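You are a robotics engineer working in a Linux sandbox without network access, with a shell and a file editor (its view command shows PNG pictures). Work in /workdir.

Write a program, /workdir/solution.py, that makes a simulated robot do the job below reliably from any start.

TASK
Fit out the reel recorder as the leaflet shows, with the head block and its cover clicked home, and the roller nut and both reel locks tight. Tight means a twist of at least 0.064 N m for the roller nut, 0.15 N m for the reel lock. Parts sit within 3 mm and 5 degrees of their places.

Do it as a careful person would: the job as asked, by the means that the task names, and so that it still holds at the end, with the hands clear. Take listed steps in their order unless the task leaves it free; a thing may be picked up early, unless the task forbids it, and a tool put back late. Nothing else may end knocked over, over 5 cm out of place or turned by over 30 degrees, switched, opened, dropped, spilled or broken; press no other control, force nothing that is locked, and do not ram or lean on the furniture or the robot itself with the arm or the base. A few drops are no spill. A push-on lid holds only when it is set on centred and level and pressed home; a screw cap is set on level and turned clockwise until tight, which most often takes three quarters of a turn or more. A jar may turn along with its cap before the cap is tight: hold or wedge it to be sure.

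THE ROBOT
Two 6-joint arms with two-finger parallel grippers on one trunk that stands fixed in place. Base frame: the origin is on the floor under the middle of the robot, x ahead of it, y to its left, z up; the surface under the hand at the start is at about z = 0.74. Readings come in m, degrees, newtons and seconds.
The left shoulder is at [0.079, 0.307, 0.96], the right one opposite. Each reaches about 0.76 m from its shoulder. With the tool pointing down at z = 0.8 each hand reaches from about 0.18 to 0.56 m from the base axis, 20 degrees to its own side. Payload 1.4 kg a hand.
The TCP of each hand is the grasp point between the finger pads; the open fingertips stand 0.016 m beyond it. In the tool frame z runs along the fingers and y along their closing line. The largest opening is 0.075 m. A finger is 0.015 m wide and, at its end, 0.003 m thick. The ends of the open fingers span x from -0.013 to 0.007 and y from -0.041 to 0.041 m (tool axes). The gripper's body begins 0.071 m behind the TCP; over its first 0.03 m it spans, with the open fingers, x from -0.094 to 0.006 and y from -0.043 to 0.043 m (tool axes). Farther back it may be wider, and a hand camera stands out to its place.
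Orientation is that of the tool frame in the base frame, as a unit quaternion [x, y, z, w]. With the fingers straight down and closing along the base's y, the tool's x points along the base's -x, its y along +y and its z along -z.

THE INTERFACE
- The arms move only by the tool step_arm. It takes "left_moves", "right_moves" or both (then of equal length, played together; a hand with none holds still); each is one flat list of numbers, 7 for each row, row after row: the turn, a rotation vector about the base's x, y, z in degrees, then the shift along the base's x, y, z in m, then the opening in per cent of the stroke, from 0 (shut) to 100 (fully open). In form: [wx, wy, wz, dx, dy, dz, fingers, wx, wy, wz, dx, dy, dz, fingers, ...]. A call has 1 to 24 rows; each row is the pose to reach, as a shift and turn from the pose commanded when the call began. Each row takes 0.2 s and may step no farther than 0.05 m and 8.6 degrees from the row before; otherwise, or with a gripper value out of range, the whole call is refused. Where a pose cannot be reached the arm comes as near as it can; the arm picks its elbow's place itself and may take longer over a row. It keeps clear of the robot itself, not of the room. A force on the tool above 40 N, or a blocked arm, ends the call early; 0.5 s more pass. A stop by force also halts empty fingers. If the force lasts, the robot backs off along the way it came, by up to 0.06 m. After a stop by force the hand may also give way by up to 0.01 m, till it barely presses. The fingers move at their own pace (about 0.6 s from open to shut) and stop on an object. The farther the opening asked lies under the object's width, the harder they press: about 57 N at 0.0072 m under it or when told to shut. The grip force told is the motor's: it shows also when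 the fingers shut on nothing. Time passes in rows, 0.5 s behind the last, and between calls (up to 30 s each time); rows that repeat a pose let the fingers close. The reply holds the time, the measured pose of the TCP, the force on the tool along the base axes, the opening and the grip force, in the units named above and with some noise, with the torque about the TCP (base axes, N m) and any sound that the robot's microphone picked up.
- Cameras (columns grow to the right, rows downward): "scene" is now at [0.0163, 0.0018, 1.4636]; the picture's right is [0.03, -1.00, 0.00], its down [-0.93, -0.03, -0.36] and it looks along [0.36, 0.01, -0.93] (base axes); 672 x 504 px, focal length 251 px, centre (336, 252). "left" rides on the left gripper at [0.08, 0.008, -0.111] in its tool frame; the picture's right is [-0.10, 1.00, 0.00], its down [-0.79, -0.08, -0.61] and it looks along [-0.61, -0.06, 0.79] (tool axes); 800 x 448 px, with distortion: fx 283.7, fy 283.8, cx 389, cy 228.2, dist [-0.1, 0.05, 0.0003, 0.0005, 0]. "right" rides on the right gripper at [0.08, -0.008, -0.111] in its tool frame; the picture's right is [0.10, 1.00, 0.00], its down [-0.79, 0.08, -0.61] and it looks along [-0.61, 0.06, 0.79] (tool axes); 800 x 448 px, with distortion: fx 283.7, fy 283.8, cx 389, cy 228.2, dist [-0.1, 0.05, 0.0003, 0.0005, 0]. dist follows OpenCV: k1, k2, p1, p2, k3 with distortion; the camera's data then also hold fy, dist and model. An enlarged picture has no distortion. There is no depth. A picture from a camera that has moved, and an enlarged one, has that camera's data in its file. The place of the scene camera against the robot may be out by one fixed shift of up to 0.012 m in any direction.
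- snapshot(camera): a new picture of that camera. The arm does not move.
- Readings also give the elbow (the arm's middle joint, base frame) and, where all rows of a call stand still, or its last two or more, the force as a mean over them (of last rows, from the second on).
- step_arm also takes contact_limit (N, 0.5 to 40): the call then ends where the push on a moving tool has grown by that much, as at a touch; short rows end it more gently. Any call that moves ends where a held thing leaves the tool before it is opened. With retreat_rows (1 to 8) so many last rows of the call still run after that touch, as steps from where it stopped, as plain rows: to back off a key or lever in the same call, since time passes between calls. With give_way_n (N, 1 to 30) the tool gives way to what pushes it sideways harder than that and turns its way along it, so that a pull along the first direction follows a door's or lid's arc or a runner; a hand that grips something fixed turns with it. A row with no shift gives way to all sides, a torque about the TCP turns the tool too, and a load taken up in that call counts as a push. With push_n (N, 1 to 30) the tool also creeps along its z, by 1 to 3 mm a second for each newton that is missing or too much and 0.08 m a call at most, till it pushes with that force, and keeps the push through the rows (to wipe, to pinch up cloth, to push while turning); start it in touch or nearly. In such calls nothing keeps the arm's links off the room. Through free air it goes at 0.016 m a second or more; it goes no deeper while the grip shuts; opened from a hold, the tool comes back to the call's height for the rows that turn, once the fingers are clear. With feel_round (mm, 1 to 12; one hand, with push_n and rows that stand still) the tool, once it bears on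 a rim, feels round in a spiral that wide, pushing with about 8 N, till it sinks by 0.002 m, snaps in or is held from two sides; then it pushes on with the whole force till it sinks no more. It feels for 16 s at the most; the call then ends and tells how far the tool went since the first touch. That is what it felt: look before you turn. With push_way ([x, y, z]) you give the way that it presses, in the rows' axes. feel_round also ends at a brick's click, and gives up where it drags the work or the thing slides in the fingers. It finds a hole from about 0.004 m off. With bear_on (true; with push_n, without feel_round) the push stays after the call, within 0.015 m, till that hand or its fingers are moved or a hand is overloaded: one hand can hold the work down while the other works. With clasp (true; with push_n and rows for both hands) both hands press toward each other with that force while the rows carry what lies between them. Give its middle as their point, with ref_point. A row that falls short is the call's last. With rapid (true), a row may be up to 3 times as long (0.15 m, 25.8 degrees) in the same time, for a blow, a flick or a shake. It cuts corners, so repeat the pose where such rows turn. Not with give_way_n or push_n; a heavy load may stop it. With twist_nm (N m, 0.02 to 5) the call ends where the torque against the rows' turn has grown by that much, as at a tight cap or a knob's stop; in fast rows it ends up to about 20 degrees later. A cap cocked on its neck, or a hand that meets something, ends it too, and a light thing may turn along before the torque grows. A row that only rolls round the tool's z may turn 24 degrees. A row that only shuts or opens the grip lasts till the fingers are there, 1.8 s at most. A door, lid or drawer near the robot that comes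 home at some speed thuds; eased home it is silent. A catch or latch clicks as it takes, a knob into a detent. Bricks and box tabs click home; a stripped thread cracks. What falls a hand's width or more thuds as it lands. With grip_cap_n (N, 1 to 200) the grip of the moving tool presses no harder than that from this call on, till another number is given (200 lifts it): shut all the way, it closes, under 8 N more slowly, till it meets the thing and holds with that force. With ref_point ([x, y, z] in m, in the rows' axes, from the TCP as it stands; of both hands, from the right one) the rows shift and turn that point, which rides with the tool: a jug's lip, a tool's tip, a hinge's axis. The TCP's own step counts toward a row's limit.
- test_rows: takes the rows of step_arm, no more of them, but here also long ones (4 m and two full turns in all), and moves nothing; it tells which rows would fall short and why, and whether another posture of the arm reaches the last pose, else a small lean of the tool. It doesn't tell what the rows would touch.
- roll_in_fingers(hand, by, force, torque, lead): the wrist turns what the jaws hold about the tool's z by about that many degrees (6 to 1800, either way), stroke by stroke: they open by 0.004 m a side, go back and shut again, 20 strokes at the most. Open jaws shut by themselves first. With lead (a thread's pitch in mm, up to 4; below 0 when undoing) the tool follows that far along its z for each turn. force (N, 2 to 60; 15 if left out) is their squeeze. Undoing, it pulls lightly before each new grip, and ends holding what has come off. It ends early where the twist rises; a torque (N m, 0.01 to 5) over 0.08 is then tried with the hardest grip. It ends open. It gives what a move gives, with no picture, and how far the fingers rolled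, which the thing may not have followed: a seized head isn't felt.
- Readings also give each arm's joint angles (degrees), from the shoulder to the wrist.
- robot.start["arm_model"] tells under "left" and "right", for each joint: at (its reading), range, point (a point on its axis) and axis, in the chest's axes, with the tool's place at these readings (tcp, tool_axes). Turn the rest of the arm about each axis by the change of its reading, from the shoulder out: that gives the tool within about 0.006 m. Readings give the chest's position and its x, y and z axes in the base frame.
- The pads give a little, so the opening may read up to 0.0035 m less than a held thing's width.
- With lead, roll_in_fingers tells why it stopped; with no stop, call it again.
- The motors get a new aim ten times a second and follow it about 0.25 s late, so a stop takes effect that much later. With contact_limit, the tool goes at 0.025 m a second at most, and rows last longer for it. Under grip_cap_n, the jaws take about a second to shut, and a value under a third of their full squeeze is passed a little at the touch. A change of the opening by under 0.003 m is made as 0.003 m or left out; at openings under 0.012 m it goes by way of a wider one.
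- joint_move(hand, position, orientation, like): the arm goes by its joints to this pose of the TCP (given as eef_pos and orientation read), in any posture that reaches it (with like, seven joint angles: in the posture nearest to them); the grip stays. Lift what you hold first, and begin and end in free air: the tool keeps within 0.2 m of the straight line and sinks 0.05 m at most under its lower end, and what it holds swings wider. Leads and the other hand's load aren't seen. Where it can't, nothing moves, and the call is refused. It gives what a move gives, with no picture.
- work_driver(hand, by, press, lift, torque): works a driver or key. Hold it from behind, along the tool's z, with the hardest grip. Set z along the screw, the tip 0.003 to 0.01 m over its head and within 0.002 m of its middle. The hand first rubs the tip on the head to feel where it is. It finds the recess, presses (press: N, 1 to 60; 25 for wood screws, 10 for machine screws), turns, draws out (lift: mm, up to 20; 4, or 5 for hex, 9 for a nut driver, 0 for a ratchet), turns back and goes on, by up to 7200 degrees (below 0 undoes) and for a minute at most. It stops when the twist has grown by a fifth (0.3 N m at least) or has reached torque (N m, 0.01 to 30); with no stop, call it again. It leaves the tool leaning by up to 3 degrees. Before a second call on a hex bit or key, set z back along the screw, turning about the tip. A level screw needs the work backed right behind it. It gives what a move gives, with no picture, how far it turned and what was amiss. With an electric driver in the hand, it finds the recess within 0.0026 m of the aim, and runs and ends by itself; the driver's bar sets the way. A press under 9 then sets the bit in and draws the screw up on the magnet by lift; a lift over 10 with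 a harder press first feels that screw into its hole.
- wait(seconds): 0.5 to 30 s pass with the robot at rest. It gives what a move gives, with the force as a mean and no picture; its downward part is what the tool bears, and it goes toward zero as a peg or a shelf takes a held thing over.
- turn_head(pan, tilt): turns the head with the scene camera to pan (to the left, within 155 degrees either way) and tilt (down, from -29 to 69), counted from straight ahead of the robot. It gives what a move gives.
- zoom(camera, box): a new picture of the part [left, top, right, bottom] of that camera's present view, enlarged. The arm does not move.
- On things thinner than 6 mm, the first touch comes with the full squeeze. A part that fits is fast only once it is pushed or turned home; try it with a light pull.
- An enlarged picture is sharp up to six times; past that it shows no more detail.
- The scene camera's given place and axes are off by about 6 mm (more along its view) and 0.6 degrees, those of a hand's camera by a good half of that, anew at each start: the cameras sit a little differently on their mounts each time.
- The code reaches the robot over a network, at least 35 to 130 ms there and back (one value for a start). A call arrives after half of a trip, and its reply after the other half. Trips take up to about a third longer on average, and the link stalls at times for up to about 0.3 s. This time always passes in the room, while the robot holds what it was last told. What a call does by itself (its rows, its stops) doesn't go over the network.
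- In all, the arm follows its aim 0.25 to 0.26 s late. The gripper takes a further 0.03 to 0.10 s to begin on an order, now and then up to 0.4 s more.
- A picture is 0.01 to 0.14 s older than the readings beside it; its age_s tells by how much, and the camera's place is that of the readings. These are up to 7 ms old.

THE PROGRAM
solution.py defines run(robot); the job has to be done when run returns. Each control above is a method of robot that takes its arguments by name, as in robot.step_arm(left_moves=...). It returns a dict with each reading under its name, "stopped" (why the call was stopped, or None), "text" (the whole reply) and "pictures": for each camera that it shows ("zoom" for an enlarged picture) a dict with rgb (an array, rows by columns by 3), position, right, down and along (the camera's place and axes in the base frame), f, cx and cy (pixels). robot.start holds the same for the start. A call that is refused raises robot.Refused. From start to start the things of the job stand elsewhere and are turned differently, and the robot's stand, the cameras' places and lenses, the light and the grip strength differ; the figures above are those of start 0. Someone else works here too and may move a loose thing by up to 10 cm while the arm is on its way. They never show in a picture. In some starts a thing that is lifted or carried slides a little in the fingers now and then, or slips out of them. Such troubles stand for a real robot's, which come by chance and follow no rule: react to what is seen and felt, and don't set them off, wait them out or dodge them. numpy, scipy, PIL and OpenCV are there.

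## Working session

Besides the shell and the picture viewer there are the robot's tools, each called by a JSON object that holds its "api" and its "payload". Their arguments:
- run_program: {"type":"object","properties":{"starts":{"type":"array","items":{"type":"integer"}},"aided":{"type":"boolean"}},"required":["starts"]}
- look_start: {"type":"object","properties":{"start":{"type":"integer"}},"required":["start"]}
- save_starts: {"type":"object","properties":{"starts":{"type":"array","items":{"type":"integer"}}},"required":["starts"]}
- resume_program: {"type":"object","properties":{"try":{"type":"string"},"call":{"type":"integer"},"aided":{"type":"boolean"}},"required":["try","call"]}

Start 0 reads:
clock: 0.0
left_eef_pos: [0.2911, 0.411, 0.9868]
left_orientation: [-0.005, 1.0, 0.0, -0.011]
left_ft_force: [-0.3, 0.7, 0.4]
left_ft_torque: [0.0, 0.0, -0.02]
left_opening: 0.0749
left_grip_force: 0.1
left_joint angles: [-21.8, 6.4, 0.0, 96.5, 78.2, 90.5, -21.2]
left_elbow: [0.1061, 0.3179, 1.2221]
right_eef_pos: [0.3096, -0.244, 0.9879]
right_orientation: [-0.002, 1.0, 0.005, 0.001]
right_ft_force: [0.1, -0.7, 0.9]
right_ft_torque: [0.0, 0.0, -0.01]
right_opening: 0.0749
right_grip_force: 0.0
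right_joint angles: [10.5, 5.7, 0.0, 96.9, 77.3, 89.4, 10.3]
right_elbow: [0.105, -0.292, 1.2231]
chest position: [0.0, -0.0002, 0.96]
chest axes: [[1.0, -0.0004, 0.0], [0.0004, 1.0, 0.0], [0.0, 0.0, 1.0]]
head pan, tilt: [1.7, 68.8]
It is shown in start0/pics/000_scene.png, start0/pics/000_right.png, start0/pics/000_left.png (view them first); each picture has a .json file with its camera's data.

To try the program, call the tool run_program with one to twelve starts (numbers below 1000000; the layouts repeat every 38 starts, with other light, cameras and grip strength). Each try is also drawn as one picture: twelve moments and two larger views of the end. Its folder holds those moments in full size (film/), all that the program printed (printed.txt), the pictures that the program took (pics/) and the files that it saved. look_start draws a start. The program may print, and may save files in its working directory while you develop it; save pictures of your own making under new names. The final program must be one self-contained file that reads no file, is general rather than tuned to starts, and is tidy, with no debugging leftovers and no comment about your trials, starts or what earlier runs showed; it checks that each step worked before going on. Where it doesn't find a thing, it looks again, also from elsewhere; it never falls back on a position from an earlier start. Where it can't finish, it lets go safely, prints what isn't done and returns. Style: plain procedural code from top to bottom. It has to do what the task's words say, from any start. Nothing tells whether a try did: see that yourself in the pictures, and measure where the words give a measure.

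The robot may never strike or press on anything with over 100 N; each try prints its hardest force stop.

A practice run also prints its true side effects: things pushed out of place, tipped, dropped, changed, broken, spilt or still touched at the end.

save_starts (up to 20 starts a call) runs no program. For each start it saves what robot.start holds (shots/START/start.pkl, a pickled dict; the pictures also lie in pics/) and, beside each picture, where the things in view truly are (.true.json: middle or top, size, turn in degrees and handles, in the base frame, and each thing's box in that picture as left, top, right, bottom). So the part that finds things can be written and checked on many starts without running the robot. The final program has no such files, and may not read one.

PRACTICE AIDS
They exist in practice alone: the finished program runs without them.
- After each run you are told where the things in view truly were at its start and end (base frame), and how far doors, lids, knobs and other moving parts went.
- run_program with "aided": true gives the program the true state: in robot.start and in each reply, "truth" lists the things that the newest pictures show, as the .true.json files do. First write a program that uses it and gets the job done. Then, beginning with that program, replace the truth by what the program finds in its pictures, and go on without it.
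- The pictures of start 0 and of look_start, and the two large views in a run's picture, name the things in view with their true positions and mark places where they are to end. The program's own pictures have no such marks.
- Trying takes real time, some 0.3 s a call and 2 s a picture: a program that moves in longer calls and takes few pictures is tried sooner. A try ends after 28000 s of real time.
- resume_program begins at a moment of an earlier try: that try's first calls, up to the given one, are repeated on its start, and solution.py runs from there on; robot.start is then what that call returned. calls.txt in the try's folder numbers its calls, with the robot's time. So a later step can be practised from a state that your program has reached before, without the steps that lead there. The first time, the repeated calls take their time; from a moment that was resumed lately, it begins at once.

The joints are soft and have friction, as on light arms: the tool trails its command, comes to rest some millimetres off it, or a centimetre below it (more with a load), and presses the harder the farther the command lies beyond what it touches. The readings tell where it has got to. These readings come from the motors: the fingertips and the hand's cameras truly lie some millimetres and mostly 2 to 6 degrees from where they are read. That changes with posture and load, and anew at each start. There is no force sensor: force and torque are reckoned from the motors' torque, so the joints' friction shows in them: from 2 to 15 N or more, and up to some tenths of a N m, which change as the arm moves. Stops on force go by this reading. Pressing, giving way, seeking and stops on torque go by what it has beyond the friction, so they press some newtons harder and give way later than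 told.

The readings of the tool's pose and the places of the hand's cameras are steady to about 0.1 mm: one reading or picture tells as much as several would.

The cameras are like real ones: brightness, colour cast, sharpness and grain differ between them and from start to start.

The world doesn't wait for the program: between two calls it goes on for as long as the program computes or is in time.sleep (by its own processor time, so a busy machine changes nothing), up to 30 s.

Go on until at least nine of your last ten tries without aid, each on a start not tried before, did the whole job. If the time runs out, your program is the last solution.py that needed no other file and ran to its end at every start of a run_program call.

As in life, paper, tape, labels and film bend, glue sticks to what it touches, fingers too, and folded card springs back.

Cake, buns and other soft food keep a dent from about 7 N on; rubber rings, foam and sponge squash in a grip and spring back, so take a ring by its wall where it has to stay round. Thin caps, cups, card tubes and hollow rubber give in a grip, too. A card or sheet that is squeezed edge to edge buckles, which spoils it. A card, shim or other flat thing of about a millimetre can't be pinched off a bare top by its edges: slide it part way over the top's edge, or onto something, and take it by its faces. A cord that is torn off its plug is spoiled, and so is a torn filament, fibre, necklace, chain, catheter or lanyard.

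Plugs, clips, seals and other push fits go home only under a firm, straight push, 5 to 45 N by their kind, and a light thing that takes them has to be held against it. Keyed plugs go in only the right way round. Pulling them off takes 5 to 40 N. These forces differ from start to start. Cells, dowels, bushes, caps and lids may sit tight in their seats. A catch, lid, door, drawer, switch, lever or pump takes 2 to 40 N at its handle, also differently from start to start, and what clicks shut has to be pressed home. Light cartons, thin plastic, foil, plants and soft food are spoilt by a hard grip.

```bash
cd /workdir; ls -laR . | head -50; cat start0/pics/*.json; nproc; free -g; python3 -c "import cv2, scipy, numpy; print(cv2.__version__, scipy.__version__, numpy.__version__)"; pip list 2>/dev/null | head -80
```

```text
.:
total 16
drwxr-xr-x  4 agent agent 4096 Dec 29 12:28 .
drwxr-xr-x 22 root  root  4096 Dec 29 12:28 ..
drwxr-xr-x  2 agent agent 4096 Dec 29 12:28 pics
drwxr-xr-x  3 agent agent 4096 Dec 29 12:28 start0

./pics:
total 8
drwxr-xr-x 2 agent agent 4096 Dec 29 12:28 .
drwxr-xr-x 4 agent agent 4096 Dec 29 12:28 ..

./start0:
total 12
drwxr-xr-x 3 agent agent 4096 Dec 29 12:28 .
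drwxr-xr-x 4 agent agent 4096 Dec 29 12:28 ..
drwxr-xr-x 2 agent agent 4096 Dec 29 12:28 pics

./start0/pics:
total 1392
drwxr-xr-x 2 agent agent   4096 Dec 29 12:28 .
drwxr-xr-x 3 agent agent   4096 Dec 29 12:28 ..
-rw-r--r-- 1 agent agent    273 Jan  1  1970 000_left.json
-rw-r--r-- 1 agent agent 415289 Jan  1  1970 000_left.png
-rw-r--r-- 1 agent agent    271 Jan  1  1970 000_right.json
-rw-r--r-- 1 agent agent 489486 Jan  1  1970 000_right.png
-rw-r--r-- 1 agent agent    197 Jan  1  1970 000_scene.json
-rw-r--r-- 1 agent agent 494073 Jan  1  1970 000_scene.png
{"position": [0.2133, 0.4174, 1.1009], "right": [0.0864, 0.9962, -0.0022], "down": [0.8009, -0.0681, 0.5949], "along": [0.5925, -0.0532, -0.8039], "f": 283.7, "cx": 389.0, "cy": 228.2, "fy": 283.8, "dist": [-0.1, 0.05, 0.0003, 0.0005, 0], "model": "radial", "age_s": 0.031}{"position": [0.2297, -0.2525, 1.0977], "right": [-0.1015, 0.9948, 0.0105], "down": [0.786, 0.0738, 0.6137], "along": [0.6097, 0.0706, -0.7895], "f": 283.7, "cx": 389.0, "cy": 228.2, "fy": 283.8, "dist": [-0.1, 0.05, 0.0003, 0.0005, 0], "model": "radial", "age_s": 0.047}{"position": [0.0163, 0.0018, 1.4636], "right": [0.0296, -0.9996, 0.0], "down": [-0.9316, -0.0276, -0.3624], "along": [0.3622, 0.0107, -0.932], "f": 251.4, "cx": 336.0, "cy": 252.0, "age_s": 0.041}2
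               total        used        free      shared  buff/cache   available
Mem:               3           0           3           0           0           3
Swap:              0           0           0
4.12.0 1.16.1 2.3.5
```

View /workdir/start0/pics/000_scene.png

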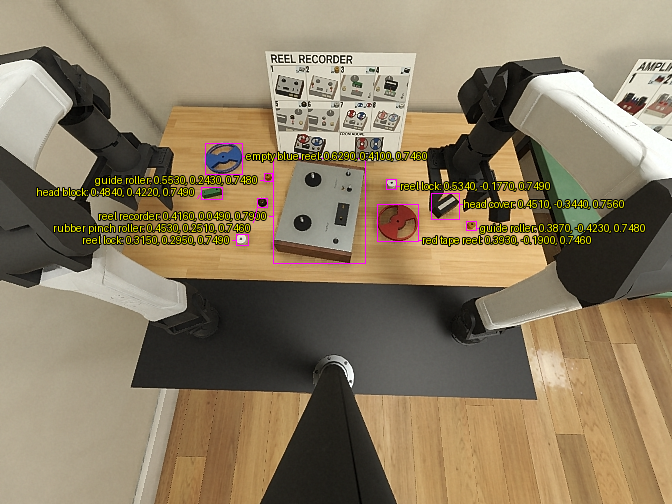

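View /workdir/start0/pics/000_right.png

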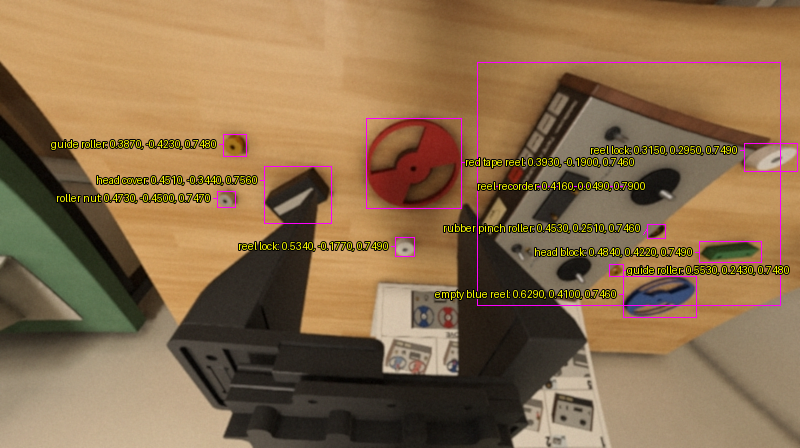

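View /workdir/start0/pics/000_left.png

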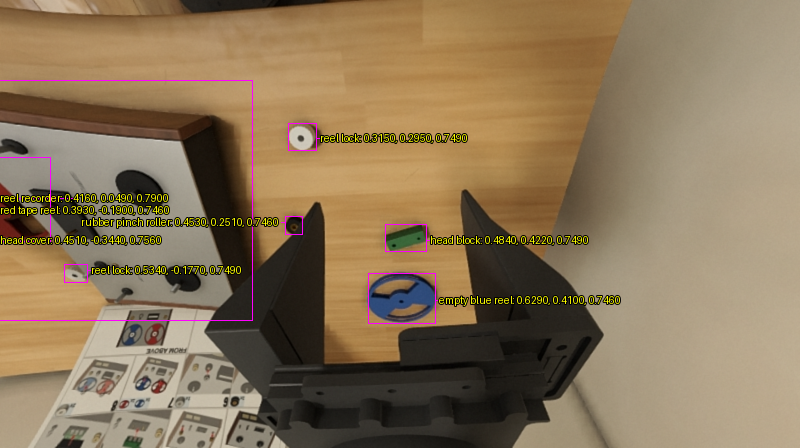

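```bash
cd /workdir; cat > solution.py <<'EOF'
import numpy as np
from PIL import Image
def run(robot):
    s = robot.start
    for k,v in s.items():
        if k not in ('pictures',):
            print(k, v)
    print({k:{a:(b if a!='rgb' else b.shape) for a,b in v.items()} for k,v in s['pictures'].items()})
    for i,box in enumerate([[255,45,425,172],[262,62,342,122],[335,62,415,122],[265,98,345,158],[330,98,410,158],[265,155,385,265]]):
        r = robot.zoom(camera='scene', box=box)
        print(r['text'])
        print({a:(b if a!='rgb' else b.shape) for a,b in r['pictures']['zoom'].items()})
EOF
```

```text
(no output)
```

{"api": "run_program", "payload": {"starts": [0], "aided": true}}

```text
start 0: the program ran to its end; ended at 0 s after 6 calls; force stops 0; side effects: none; picture: runs/001_start0/film.png
truly, at the start (base frame, m): reel recorder middle [0.416, 0.049, 0.79], turned -8.0 degrees; guide roller middle [0.553, 0.243, 0.748], turned -3.0 degrees; guide roller middle [0.387, -0.423, 0.748], turned -52.0 degrees; rubber pinch roller middle [0.453, 0.251, 0.746], turned 64.0 degrees; red tape reel middle [0.393, -0.19, 0.746], turned -130.0 degrees; empty blue reel middle [0.629, 0.41, 0.746], turned -160.0 degrees; head block middle [0.484, 0.422, 0.749], turned 107.0 degrees; head cover middle [0.451, -0.344, 0.756], turned -54.0 degrees; roller nut middle [0.473, -0.45, 0.747], turned 74.0 degrees; reel lock middle [0.315, 0.295, 0.749], turned 107.0 degrees; reel lock middle [0.534, -0.177, 0.749], turned -104.0 degrees
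truly, at the end (base frame, m): reel recorder middle [0.416, 0.049, 0.79], turned -8.0 degrees; guide roller middle [0.553, 0.243, 0.748], turned -3.0 degrees; guide roller middle [0.387, -0.423, 0.748], turned -52.0 degrees; rubber pinch roller middle [0.453, 0.251, 0.746], turned 64.0 degrees; red tape reel middle [0.393, -0.19, 0.746], turned -130.0 degrees; empty blue reel middle [0.629, 0.41, 0.746], turned -160.0 degrees; head block middle [0.484, 0.422, 0.749], turned 107.0 degrees; head cover middle [0.451, -0.344, 0.756], turned -54.0 degrees; roller nut middle [0.473, -0.45, 0.747], turned 74.0 degrees; reel lock middle [0.315, 0.295, 0.749], turned 107.0 degrees; reel lock middle [0.534, -0.177, 0.749], turned -104.0 degrees
 -0.2525,  1.0977]), 'right': array([-0.1015,  0.9948,  0.0105]), 'down': array([0.786 , 0.0738, 0.6137]), 'along': array([ 0.6097,  0.0706, -0.7895]), 'f': 283.7, 'cx': 389.0, 'cy': 228.2, 'fy': 283.8, 'dist': array([-0.1   ,  0.05  ,  0.0003,  0.0005,  0.    ]), 'model': 'radial', 'age_s': 0.047, 'rgb': (448, 800, 3)}, 'left': {'position': array([0.2133, 0.4174, 1.1009]), 'right': array([ 0.0864,  0.9962, -0.0022]), 'down': array([ 0.8009, -0.0681,  0.5949]), 'along': array([ 0.5925, -0.0532, -0.8039]), 'f': 283.7, 'cx': 389.0, 'cy': 228.2, 'fy': 283.8, 'dist': array([-0.1   ,  0.05  ,  0.0003,  0.0005,  0.    ]), 'model': 'radial', 'age_s': 0.031, 'rgb': (448, 800, 3)}}
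3.95 times; it has an f, cx and cy of its own
{'position': array([0.0163, 0.0019, 1.4636]), 'right': array([ 0.03  , -0.9996,  0.    ]), 'down': array([-0.9316, -0.028 , -0.3624]), 'along': array([ 0.3622,  0.0109, -0.932 ]), 'f': 993.9, 'cx': 320.2, 'cy': 819.2, 'age_s': 0.045, 'rgb': (504, 672, 3)}
8.40 times; it has an f, cx and cy of its own
{'position': array([0.0163, 0.0018, 1.4636]), 'right': array([ 0.0301, -0.9995,  0.    ]), 'down': array([-0.9316, -0.028 , -0.3624]), 'along': array([ 0.3622,  0.0109, -0.932 ]), 'f': 2112.0, 'cx': 621.6, 'cy': 1596.0, 'age_s': 0.025, 'rgb': (504, 672, 3)}
8.40 times; it has an f, cx and cy of its own
{'position': array([0.0163, 0.0018, 1.4636]), 'right': array([ 0.0301, -0.9995,  0.    ]), 'down': array([-0.9316, -0.028 , -0.3624]), 'along': array([ 0.3622,  0.0109, -0.932 ]), 'f': 2112.0, 'cx': 8.4, 'cy': 1596.0, 'age_s': 0.028, 'rgb': (504, 672, 3)}
8.40 times; it has an f, cx and cy of its own
{'position': array([0.0163, 0.0019, 1.4636]), 'right': array([ 0.0301, -0.9995,  0.    ]), 'down': array([-0.9316, -0.028 , -0.3624]), 'along': array([ 0.3622,  0.0109, -0.932 ]), 'f': 2112.0, 'cx': 596.4, 'cy': 1293.6, 'age_s': 0.031, 'rgb': (504, 672, 3)}
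8.40 times; it has an f, cx and cy of its own
{'position': array([0.0163, 0.0018, 1.4636]), 'right': array([ 0.03  , -0.9995,  0.    ]), 'down': array([-0.9316, -0.028 , -0.3624]), 'along': array([ 0.3622,  0.0109, -0.932 ]), 'f': 2112.0, 'cx': 50.4, 'cy': 1293.6, 'age_s': 0.034, 'rgb': (504, 672, 3)}
4.58 times; it has an f, cx and cy of its own
{'position': array([0.0163, 0.0018, 1.4636]), 'right': array([ 0.03  , -0.9995,  0.    ]), 'down': array([-0.9316, -0.028 , -0.3624]), 'along': array([ 0.3622,  0.0109, -0.932 ]), 'f': 1152.0, 'cx': 386.4, 'cy': 444.4, 'age_s': 0.038, 'rgb': (504, 672, 3)}
```

{"api": "save_starts", "payload": {"starts": [0,1,2,3,4,5,6,7,8,9,10,11,12,13,14,15,16,17,18,19]}}

```text
shots/0: start.pkl, pics/000_scene.true.json, pics/000_right.true.json, pics/000_left.true.json
shots/1: start.pkl, pics/000_scene.true.json, pics/000_right.true.json, pics/000_left.true.json
shots/2: start.pkl, pics/000_scene.true.json, pics/000_right.true.json, pics/000_left.true.json
shots/3: start.pkl, pics/000_scene.true.json, pics/000_right.true.json, pics/000_left.true.json
shots/4: start.pkl, pics/000_scene.true.json, pics/000_right.true.json, pics/000_left.true.json
shots/5: start.pkl, pics/000_scene.true.json, pics/000_right.true.json, pics/000_left.true.json
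shots/6: start.pkl, pics/000_scene.true.json, pics/000_right.true.json, pics/000_left.true.json
shots/7: start.pkl, pics/000_scene.true.json, pics/000_right.true.json, pics/000_left.true.json
shots/8: start.pkl, pics/000_scene.true.json, pics/000_right.true.json, pics/000_left.true.json
shots/9: start.pkl, pics/000_scene.true.json, pics/000_right.true.json, pics/000_left.true.json
shots/10: start.pkl, pics/000_scene.true.json, pics/000_right.true.json, pics/000_left.true.json
shots/11: start.pkl, pics/000_scene.true.json, pics/000_right.true.json, pics/000_left.true.json
shots/12: start.pkl, pics/000_scene.true.json, pics/000_right.true.json, pics/000_left.true.json
shots/13: start.pkl, pics/000_scene.true.json, pics/000_right.true.json, pics/000_left.true.json
shots/14: start.pkl, pics/000_scene.true.json, pics/000_right.true.json, pics/000_left.true.json
shots/15: start.pkl, pics/000_scene.true.json, pics/000_right.true.json, pics/000_left.true.json
shots/16: start.pkl, pics/000_scene.true.json, pics/000_right.true.json, pics/000_left.true.json
shots/17: start.pkl, pics/000_scene.true.json, pics/000_right.true.json, pics/000_left.true.json
shots/18: start.pkl, pics/000_scene.true.json, pics/000_right.true.json, pics/000_left.true.json
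shots/19: start.pkl, pics/000_scene.true.json, pics/000_right.true.json, pics/000_left.true.json
```

```bash
cd /workdir; ls -R runs/001_start0 shots/0; cat runs/001_start0/printed.txt | head -60 | cut -c1-3000; cat shots/0/pics/000_scene.true.json
```

```text
runs/001_start0:
calls.txt
film
film.png
pics
printed.txt
solution.py

runs/001_start0/film:
00_0s.png
01_0s.png
02_0s.png
03_0s.png
04_0s.png
05_0s.png
06_0s.png
07_0s.png
08_0s.png
09_0s.png
10_0s.png
11_0s.png

runs/001_start0/pics:
000_left.json
000_left.png
000_right.json
000_right.png
000_scene.json
000_scene.png
001_zoom.json
001_zoom.png
002_zoom.json
002_zoom.png
003_zoom.json
003_zoom.png
004_zoom.json
004_zoom.png
005_zoom.json
005_zoom.png
006_zoom.json
006_zoom.png

shots/0:
pics
start.pkl

shots/0/pics:
000_left.json
000_left.png
000_left.true.json
000_right.json
000_right.png
000_right.true.json
000_scene.json
000_scene.png
000_scene.true.json
stopped None
text clock: 0.0
left_eef_pos: [0.2911, 0.411, 0.9868]
left_orientation: [-0.005, 1.0, 0.0, -0.011]
left_ft_force: [-0.3, 0.7, 0.4]
left_ft_torque: [0.0, 0.0, -0.02]
left_opening: 0.0749
left_grip_force: 0.1
left_joint angles: [-21.8, 6.4, 0.0, 96.5, 78.2, 90.5, -21.2]
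left_elbow: [0.1061, 0.3179, 1.2221]
right_eef_pos: [0.3096, -0.244, 0.9879]
right_orientation: [-0.002, 1.0, 0.005, 0.001]
right_ft_force: [0.1, -0.7, 0.9]
right_ft_torque: [0.0, 0.0, -0.01]
right_opening: 0.0749
right_grip_force: 0.0
right_joint angles: [10.5, 5.7, 0.0, 96.9, 77.3, 89.4, 10.3]
right_elbow: [0.105, -0.292, 1.2231]
chest position: [0.0, -0.0002, 0.96]
chest axes: [[1.0, -0.0004, 0.0], [0.0004, 1.0, 0.0], [0.0, 0.0, 1.0]]
head pan, tilt: [1.7, 68.8]
clock 0.0
left_eef_pos [0.2911, 0.411, 0.9868]
left_orientation [-0.005, 1.0, 0.0, -0.011]
left_ft_force [-0.3, 0.7, 0.4]
left_ft_torque [0.0, 0.0, -0.02]
left_opening 0.0749
left_grip_force 0.1
left_joint angles [-21.8, 6.4, 0.0, 96.5, 78.2, 90.5, -21.2]
left_elbow [0.1061, 0.3179, 1.2221]
right_eef_pos [0.3096, -0.244, 0.9879]
right_orientation [-0.002, 1.0, 0.005, 0.001]
right_ft_force [0.1, -0.7, 0.9]
right_ft_torque [0.0, 0.0, -0.01]
right_opening 0.0749
right_grip_force 0.0
right_joint angles [10.5, 5.7, 0.0, 96.9, 77.3, 89.4, 10.3]
right_elbow [0.105, -0.292, 1.2231]
chest position [0.0, -0.0002, 0.96]
chest axes [[1.0, -0.0004, 0.0], [0.0004, 1.0, 0.0], [0.0, 0.0, 1.0]]
head pan, tilt [1.7, 68.8]
truth [{'name': 'reel recorder', 'centre': [0.416, 0.049, 0.79], 'size': [0.306, 0.224, 0.101], 'yaw': -8.0, 'tilt': 0, 'foot_top_z': [0.74, 0.841]}, {'name': 'guide roller', 'centre': [0.553, 0.243, 0.748], 'size': [0.023, 0.022, 0.016], 'yaw': -3.0, 'tilt': 0, 'foot_top_z': [0.74, 0.756]}, {'name': 'guide roller', 'centre': [0.387, -0.423, 0.748], 'size': [0.023, 0.022, 0.016], 'yaw': -52.0, 'tilt': 0, 'foot_top_z': [0.74, 0.756]}, {'name': 'rubber pinch roller', 'centre': [0.453, 0.251, 0.746], 'size': [0.029, 0.028, 0.012], 'yaw': 64.0, 'tilt': 0, 'foot_top_z': [0.74, 0.752]}, {'name': 'red tape reel', 'centre':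 [0.393, -0.19, 0.746], 'size': [0.127, 0.127, 0.012], 'yaw': -130.0, 'tilt': 0, 'foot_top_z': [0.74, 0.752]}, {'name': 'empty blue reel', 'centre': [0.629, 0.41, 0.746], 'size': [0.127, 0.127, 0.012], 'yaw': -160.0, 'tilt': 0, 'foot_top_z': [0.74, 0.752]}, {'name': 'head block', 'centre': [0.484, 0.422, 0.749], 'size': [0.06, 0.026, 0.019], 'yaw': 107.0, 'tilt': 0, 'foot_top_z': [0.74, 0.759]}, {'name': 'head cover', 'centre': [0.451, -0.344, 0.756], 'size': [0.079, 0.041, 0.032], 'yaw': -54.0, 'tilt': 0, 'foot_top_z': [0.74, 0.772]}, {'name': 'roller nut', 'centre': [0.473, -0.45, 0.747], 'size': [0.021, 0.02, 0.014], 'yaw': 74.0, 'tilt': 0, 'foot_top_z': [0.74, 0.754]}, {'name': 'reel lock', 'centre': [0.315, 0.295, 0.749], 'size': [0.03, 0.029, 0.018], 'yaw': 107.0, 'tilt': 0, 'foot_top_z': [0.74, 0.758]}, {'name': 'reel lock', 'centre': [0.534, -0.177, 0.749], 'size': [0.03, 0.029, 0.018], 'yaw': -104.0, 'tilt': 0, 'foot_top_z': [0.74, 0.758]}]
arm_model {'left': {'at': [-21.82, 6.37, 0.01, 96.54, 78.23, 90.46, -21.18], 'range': [[-148.0, 173.0], [-88.0, 118.0], [0.0, 0.0], [2.0, 175.0], [-88.0, 88.0], [2.0, 178.0], [-118.0, 118.0]], 'point': [[0.06, 0.3, -0.0409], [0.0786, 0.3074, 0.0], [0.0786, 0.3074, 0.0], [0.1057, 0.3183, 0.2624], [0.3399, 0.4121, 0.2662], [0.3752, 0.4262, 0.1914], [0.3378, 0.4115, 0.1569]], 'axis': [[0.0, 0.0, -1.0], [-0.3718, 0.9283, 0.0], [0.0, 0.0, 0.0], [-0.3718, 0.9283, 0.0], [-0.3718, 0.9283, 0.0], [0.9282, 0.3717, -0.0198], [0.0214, -0.0001, 0.9998]], 'slides': [False, False, False, False, False, False, False], 'tcp': [0.291, 0.4111, 0.0268], 'tool_axes': [[-0.9997, -0.0111, 0.0214], [-0.0111, 0.9999, 0.0003], [-0.0214, 0.0001, -0.9998]]}, 'right': {'at': [10.53, 5.66, 0.0, 96.88, 77.28, 89.38, 10.29], 'range': [[-148.0, 173.0], [-88.0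, 118.0], [0.0, 0.0], [2.0, 175.0], [-88.0, 88.0], [2.0, 178.0], [-118.0, 118.0]], 'point': [[0.06, -0.3, -0.0409], [0.0797, -0.2963, 0.0], [0.0797, -0.2963, 0.0], [0.1053, -0.2916, 0.2627], [0.3532, -0.2455, 0.2681], [0.3923, -0.2383, 0.1942], [0.3535, -0.2451, 0.1588]], 'axis': [[0.0, 0.0, 1.0], [-0.1827, 0.9832, 0.0], [0.0, 0.0, 0.0], [-0.1827, 0.9832, 0.0], [-0.1827, 0.9832, 0.0], [-0.9832, -0.1827, -0.0031], [0.0011, 0.0112, -0.9999]], 'slides': [False, False, False, False, False, False, False], 'tcp': [0.3096, -0.2438, 0.0277], 'tool_axes': [[-1.0, -0.0042, -0.0012], [-0.0042, 0.9999, 0.0112], [0.0011, 0.0112, -0.9999]]}}
{'scene': {'position': array([0.0163, 0.0018, 1.4636]), 'right': array([ 0.0296, -0.9996,  0.    ]), 'down': array([-0.9316, -0.0276, -0.3624]), 'along': array([ 0.3622,  0.0107, -0.932 ]), 'f': 251.4, 'cx': 336.0, 'cy': 252.0, 'age_s': 0.041, 'rgb': (504, 672, 3)}, 'right': {'position': array([ 0.2297, -0.2525,  1.0977]), 'right': array([-0.1015,  0.9948,  0.0105]), 'down': array([0.786 , 0.0738, 0.6137]), 'along': array([ 0.6097,  0.0706, -0.7895]), 'f': 283.7, 'cx': 389.0, 'cy': 228.2, 'fy': 283.8, 'dist': array([-0.1   ,  0.05  ,  0.0003,  0.0005,  0.    ]), 'model': 'radial', 'age_s': 0.047, 'rgb': (448, 800, 3)}, 'left': {'position': array([0.2133, 0.4174, 1.1009]), 'right': array([ 0.0864,  0.9962, -0.0022]), 'down': array([ 0.8009, -0.0681,  0.5949]), 'along': array([ 0.5925, -0.0532, -0.8039]), 'f': 283.7, 'cx': 389.0, 'cy': 228.2, 'fy': 283.8, 'dist': array([-0.1   ,  0.05  ,  0.0003,  0.0005,  0.    ]), 'model': 'radial', 'age_s': 0.031, 'rgb': (448, 800, 3)}}
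3.95 times; it has an f, cx and cy of its own
{'position': array([0.0163, 0.0019, 1.4636]), 'right': array([ 0.03  , -0.9996,  0.    ]), 'down': array([-0.9316, -0.028 , -0.3624]), 'along': array([ 0.3622,  0.0109, -0.932 ]), 'f': 993.9, 'cx': 320.2, 'cy': 819.2, 'age_s': 0.045, 'rgb': (504, 672, 3)}
8.40 times; it has an f, cx and cy of its own
{'position': array([0.0163, 0.0018, 1.4636]), 'right': array([ 0.0301, -0.9995,  0.    ]), 'down': array([-0.9316, -0.028 , -0.3624]), 'along': array([ 0.3622,  0.0109, -0.932 ]), 'f': 2112.0, 'cx': 621.6, 'cy': 1596.0, 'age_s': 0.025, 'rgb': (504, 672, 3)}
8.40 times; it has an f, cx and cy of its own
{'position': array([0.0163, 0.0018, 1.4636]), 'right': array([ 0.0301, -0.9995,  0.    ]), 'down': array([-0.9316, -0.028 , -0.3624]), 'along': array([ 0.3622,  0.0109, -0.932 ]), 'f': 2112.0, 'cx': 8.4, 'cy': 1596.0, 'age_s': 0.028, 'rgb': (504, 672, 3)}
8.40 times; it has an f, cx and cy of its own
{'position': array([0.0163, 0.0019, 1.4636]), 'right': array([ 0.0301, -0.9995,  0.    ]), 'down': array([-0.9316, -0.028 , -0.3624]), 'along': array([ 0.3622,  0.0109, -0.932 ]), 'f': 2112.0, 'cx': 596.4, 'cy': 1293.6, 'age_s': 0.031, 'rgb': (504, 672, 3)}
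8.40 times; it has an f, cx and cy of its own
{'position': array([0.0163, 0.0018, 1.4636]), 'right': array([ 0.03  , -0.9995,  0.    ]), 'down': array([-0.9316, -0.028 , -0.3624]), 'along': array([ 0.3622,  0.0109, -0.932 ]), 'f': 2112.0, 'cx': 50.4, 'cy': 1293.6, 'age_s': 0.034, 'rgb': (504, 672, 3)}
4.58 times; it has an f, cx and cy of its own
{'position': array([0.0163, 0.0018, 1.4636]), 'right': array([ 0.03  , -0.9995,  0.    ]), 'down': array([-0.9316, -0.028 , -0.3624]), 'along': array([ 0.3622,  0.0109, -0.932 ]), 'f': 1152.0, 'cx': 386.4, 'cy': 444.4, 'age_s': 0.038, 'rgb': (504, 672, 3)}
{"time_s": 0.0, "things": [{"name": "reel recorder", "centre": [0.416, 0.049, 0.79], "size": [0.306, 0.224, 0.101], "yaw": -8.0, "tilt": 0, "foot_top_z": [0.74, 0.841], "box": [273, 158, 365, 263]}, {"name": "guide roller", "centre": [0.553, 0.243, 0.748], "size": [0.023, 0.022, 0.016], "yaw": -3.0, "tilt": 0, "foot_top_z": [0.74, 0.756], "box": [264, 173, 272, 181]}, {"name": "guide roller", "centre": [0.387, -0.423, 0.748], "size": [0.023, 0.022, 0.016], "yaw": -52.0, "tilt": 0, "foot_top_z": [0.74, 0.756], "box": [466, 221, 476, 230]}, {"name": "rubber pinch roller", "centre": [0.453, 0.251, 0.746], "size": [0.029, 0.028, 0.012], "yaw": 64.0, "tilt": 0, "foot_top_z": [0.74, 0.752], "box": [257, 198, 267, 207]}, {"name": "red tape reel", "centre": [0.393, -0.19, 0.746], "size": [0.127, 0.127, 0.012], "yaw": -130.0, "tilt": 0, "foot_top_z": [0.74, 0.752], "box": [377, 204, 418, 241]}, {"name": "empty blue reel", "centre": [0.629, 0.41, 0.746], "size": [0.127, 0.127, 0.012], "yaw": -160.0, "tilt": 0, "foot_top_z": [0.74, 0.752], "box": [205, 143, 242, 174]}, {"name": "head block", "centre": [0.484, 0.422, 0.749], "size": [0.06, 0.026, 0.019], "yaw": 107.0, "tilt": 0, "foot_top_z":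 [0.74, 0.759], "box": [201, 187, 222, 199]}, {"name": "head cover", "centre": [0.451, -0.344, 0.756], "size": [0.079, 0.041, 0.032], "yaw": -54.0, "tilt": 0, "foot_top_z": [0.74, 0.772], "box": [431, 193, 459, 219]}, {"name": "roller nut", "centre": [0.473, -0.45, 0.747], "size": [0.021, 0.02, 0.014], "yaw": 74.0, "tilt": 0, "foot_top_z": [0.74, 0.754]}, {"name": "reel lock", "centre": [0.315, 0.295, 0.749], "size": [0.03, 0.029, 0.018], "yaw": 107.0, "tilt": 0, "foot_top_z": [0.74, 0.758], "box": [236, 234, 248, 245]}, {"name": "reel lock", "centre": [0.534, -0.177, 0.749], "size": [0.03, 0.029, 0.018], "yaw": -104.0, "tilt": 0, "foot_top_z": [0.74, 0.758], "box": [386, 179, 396, 189]}]}
```

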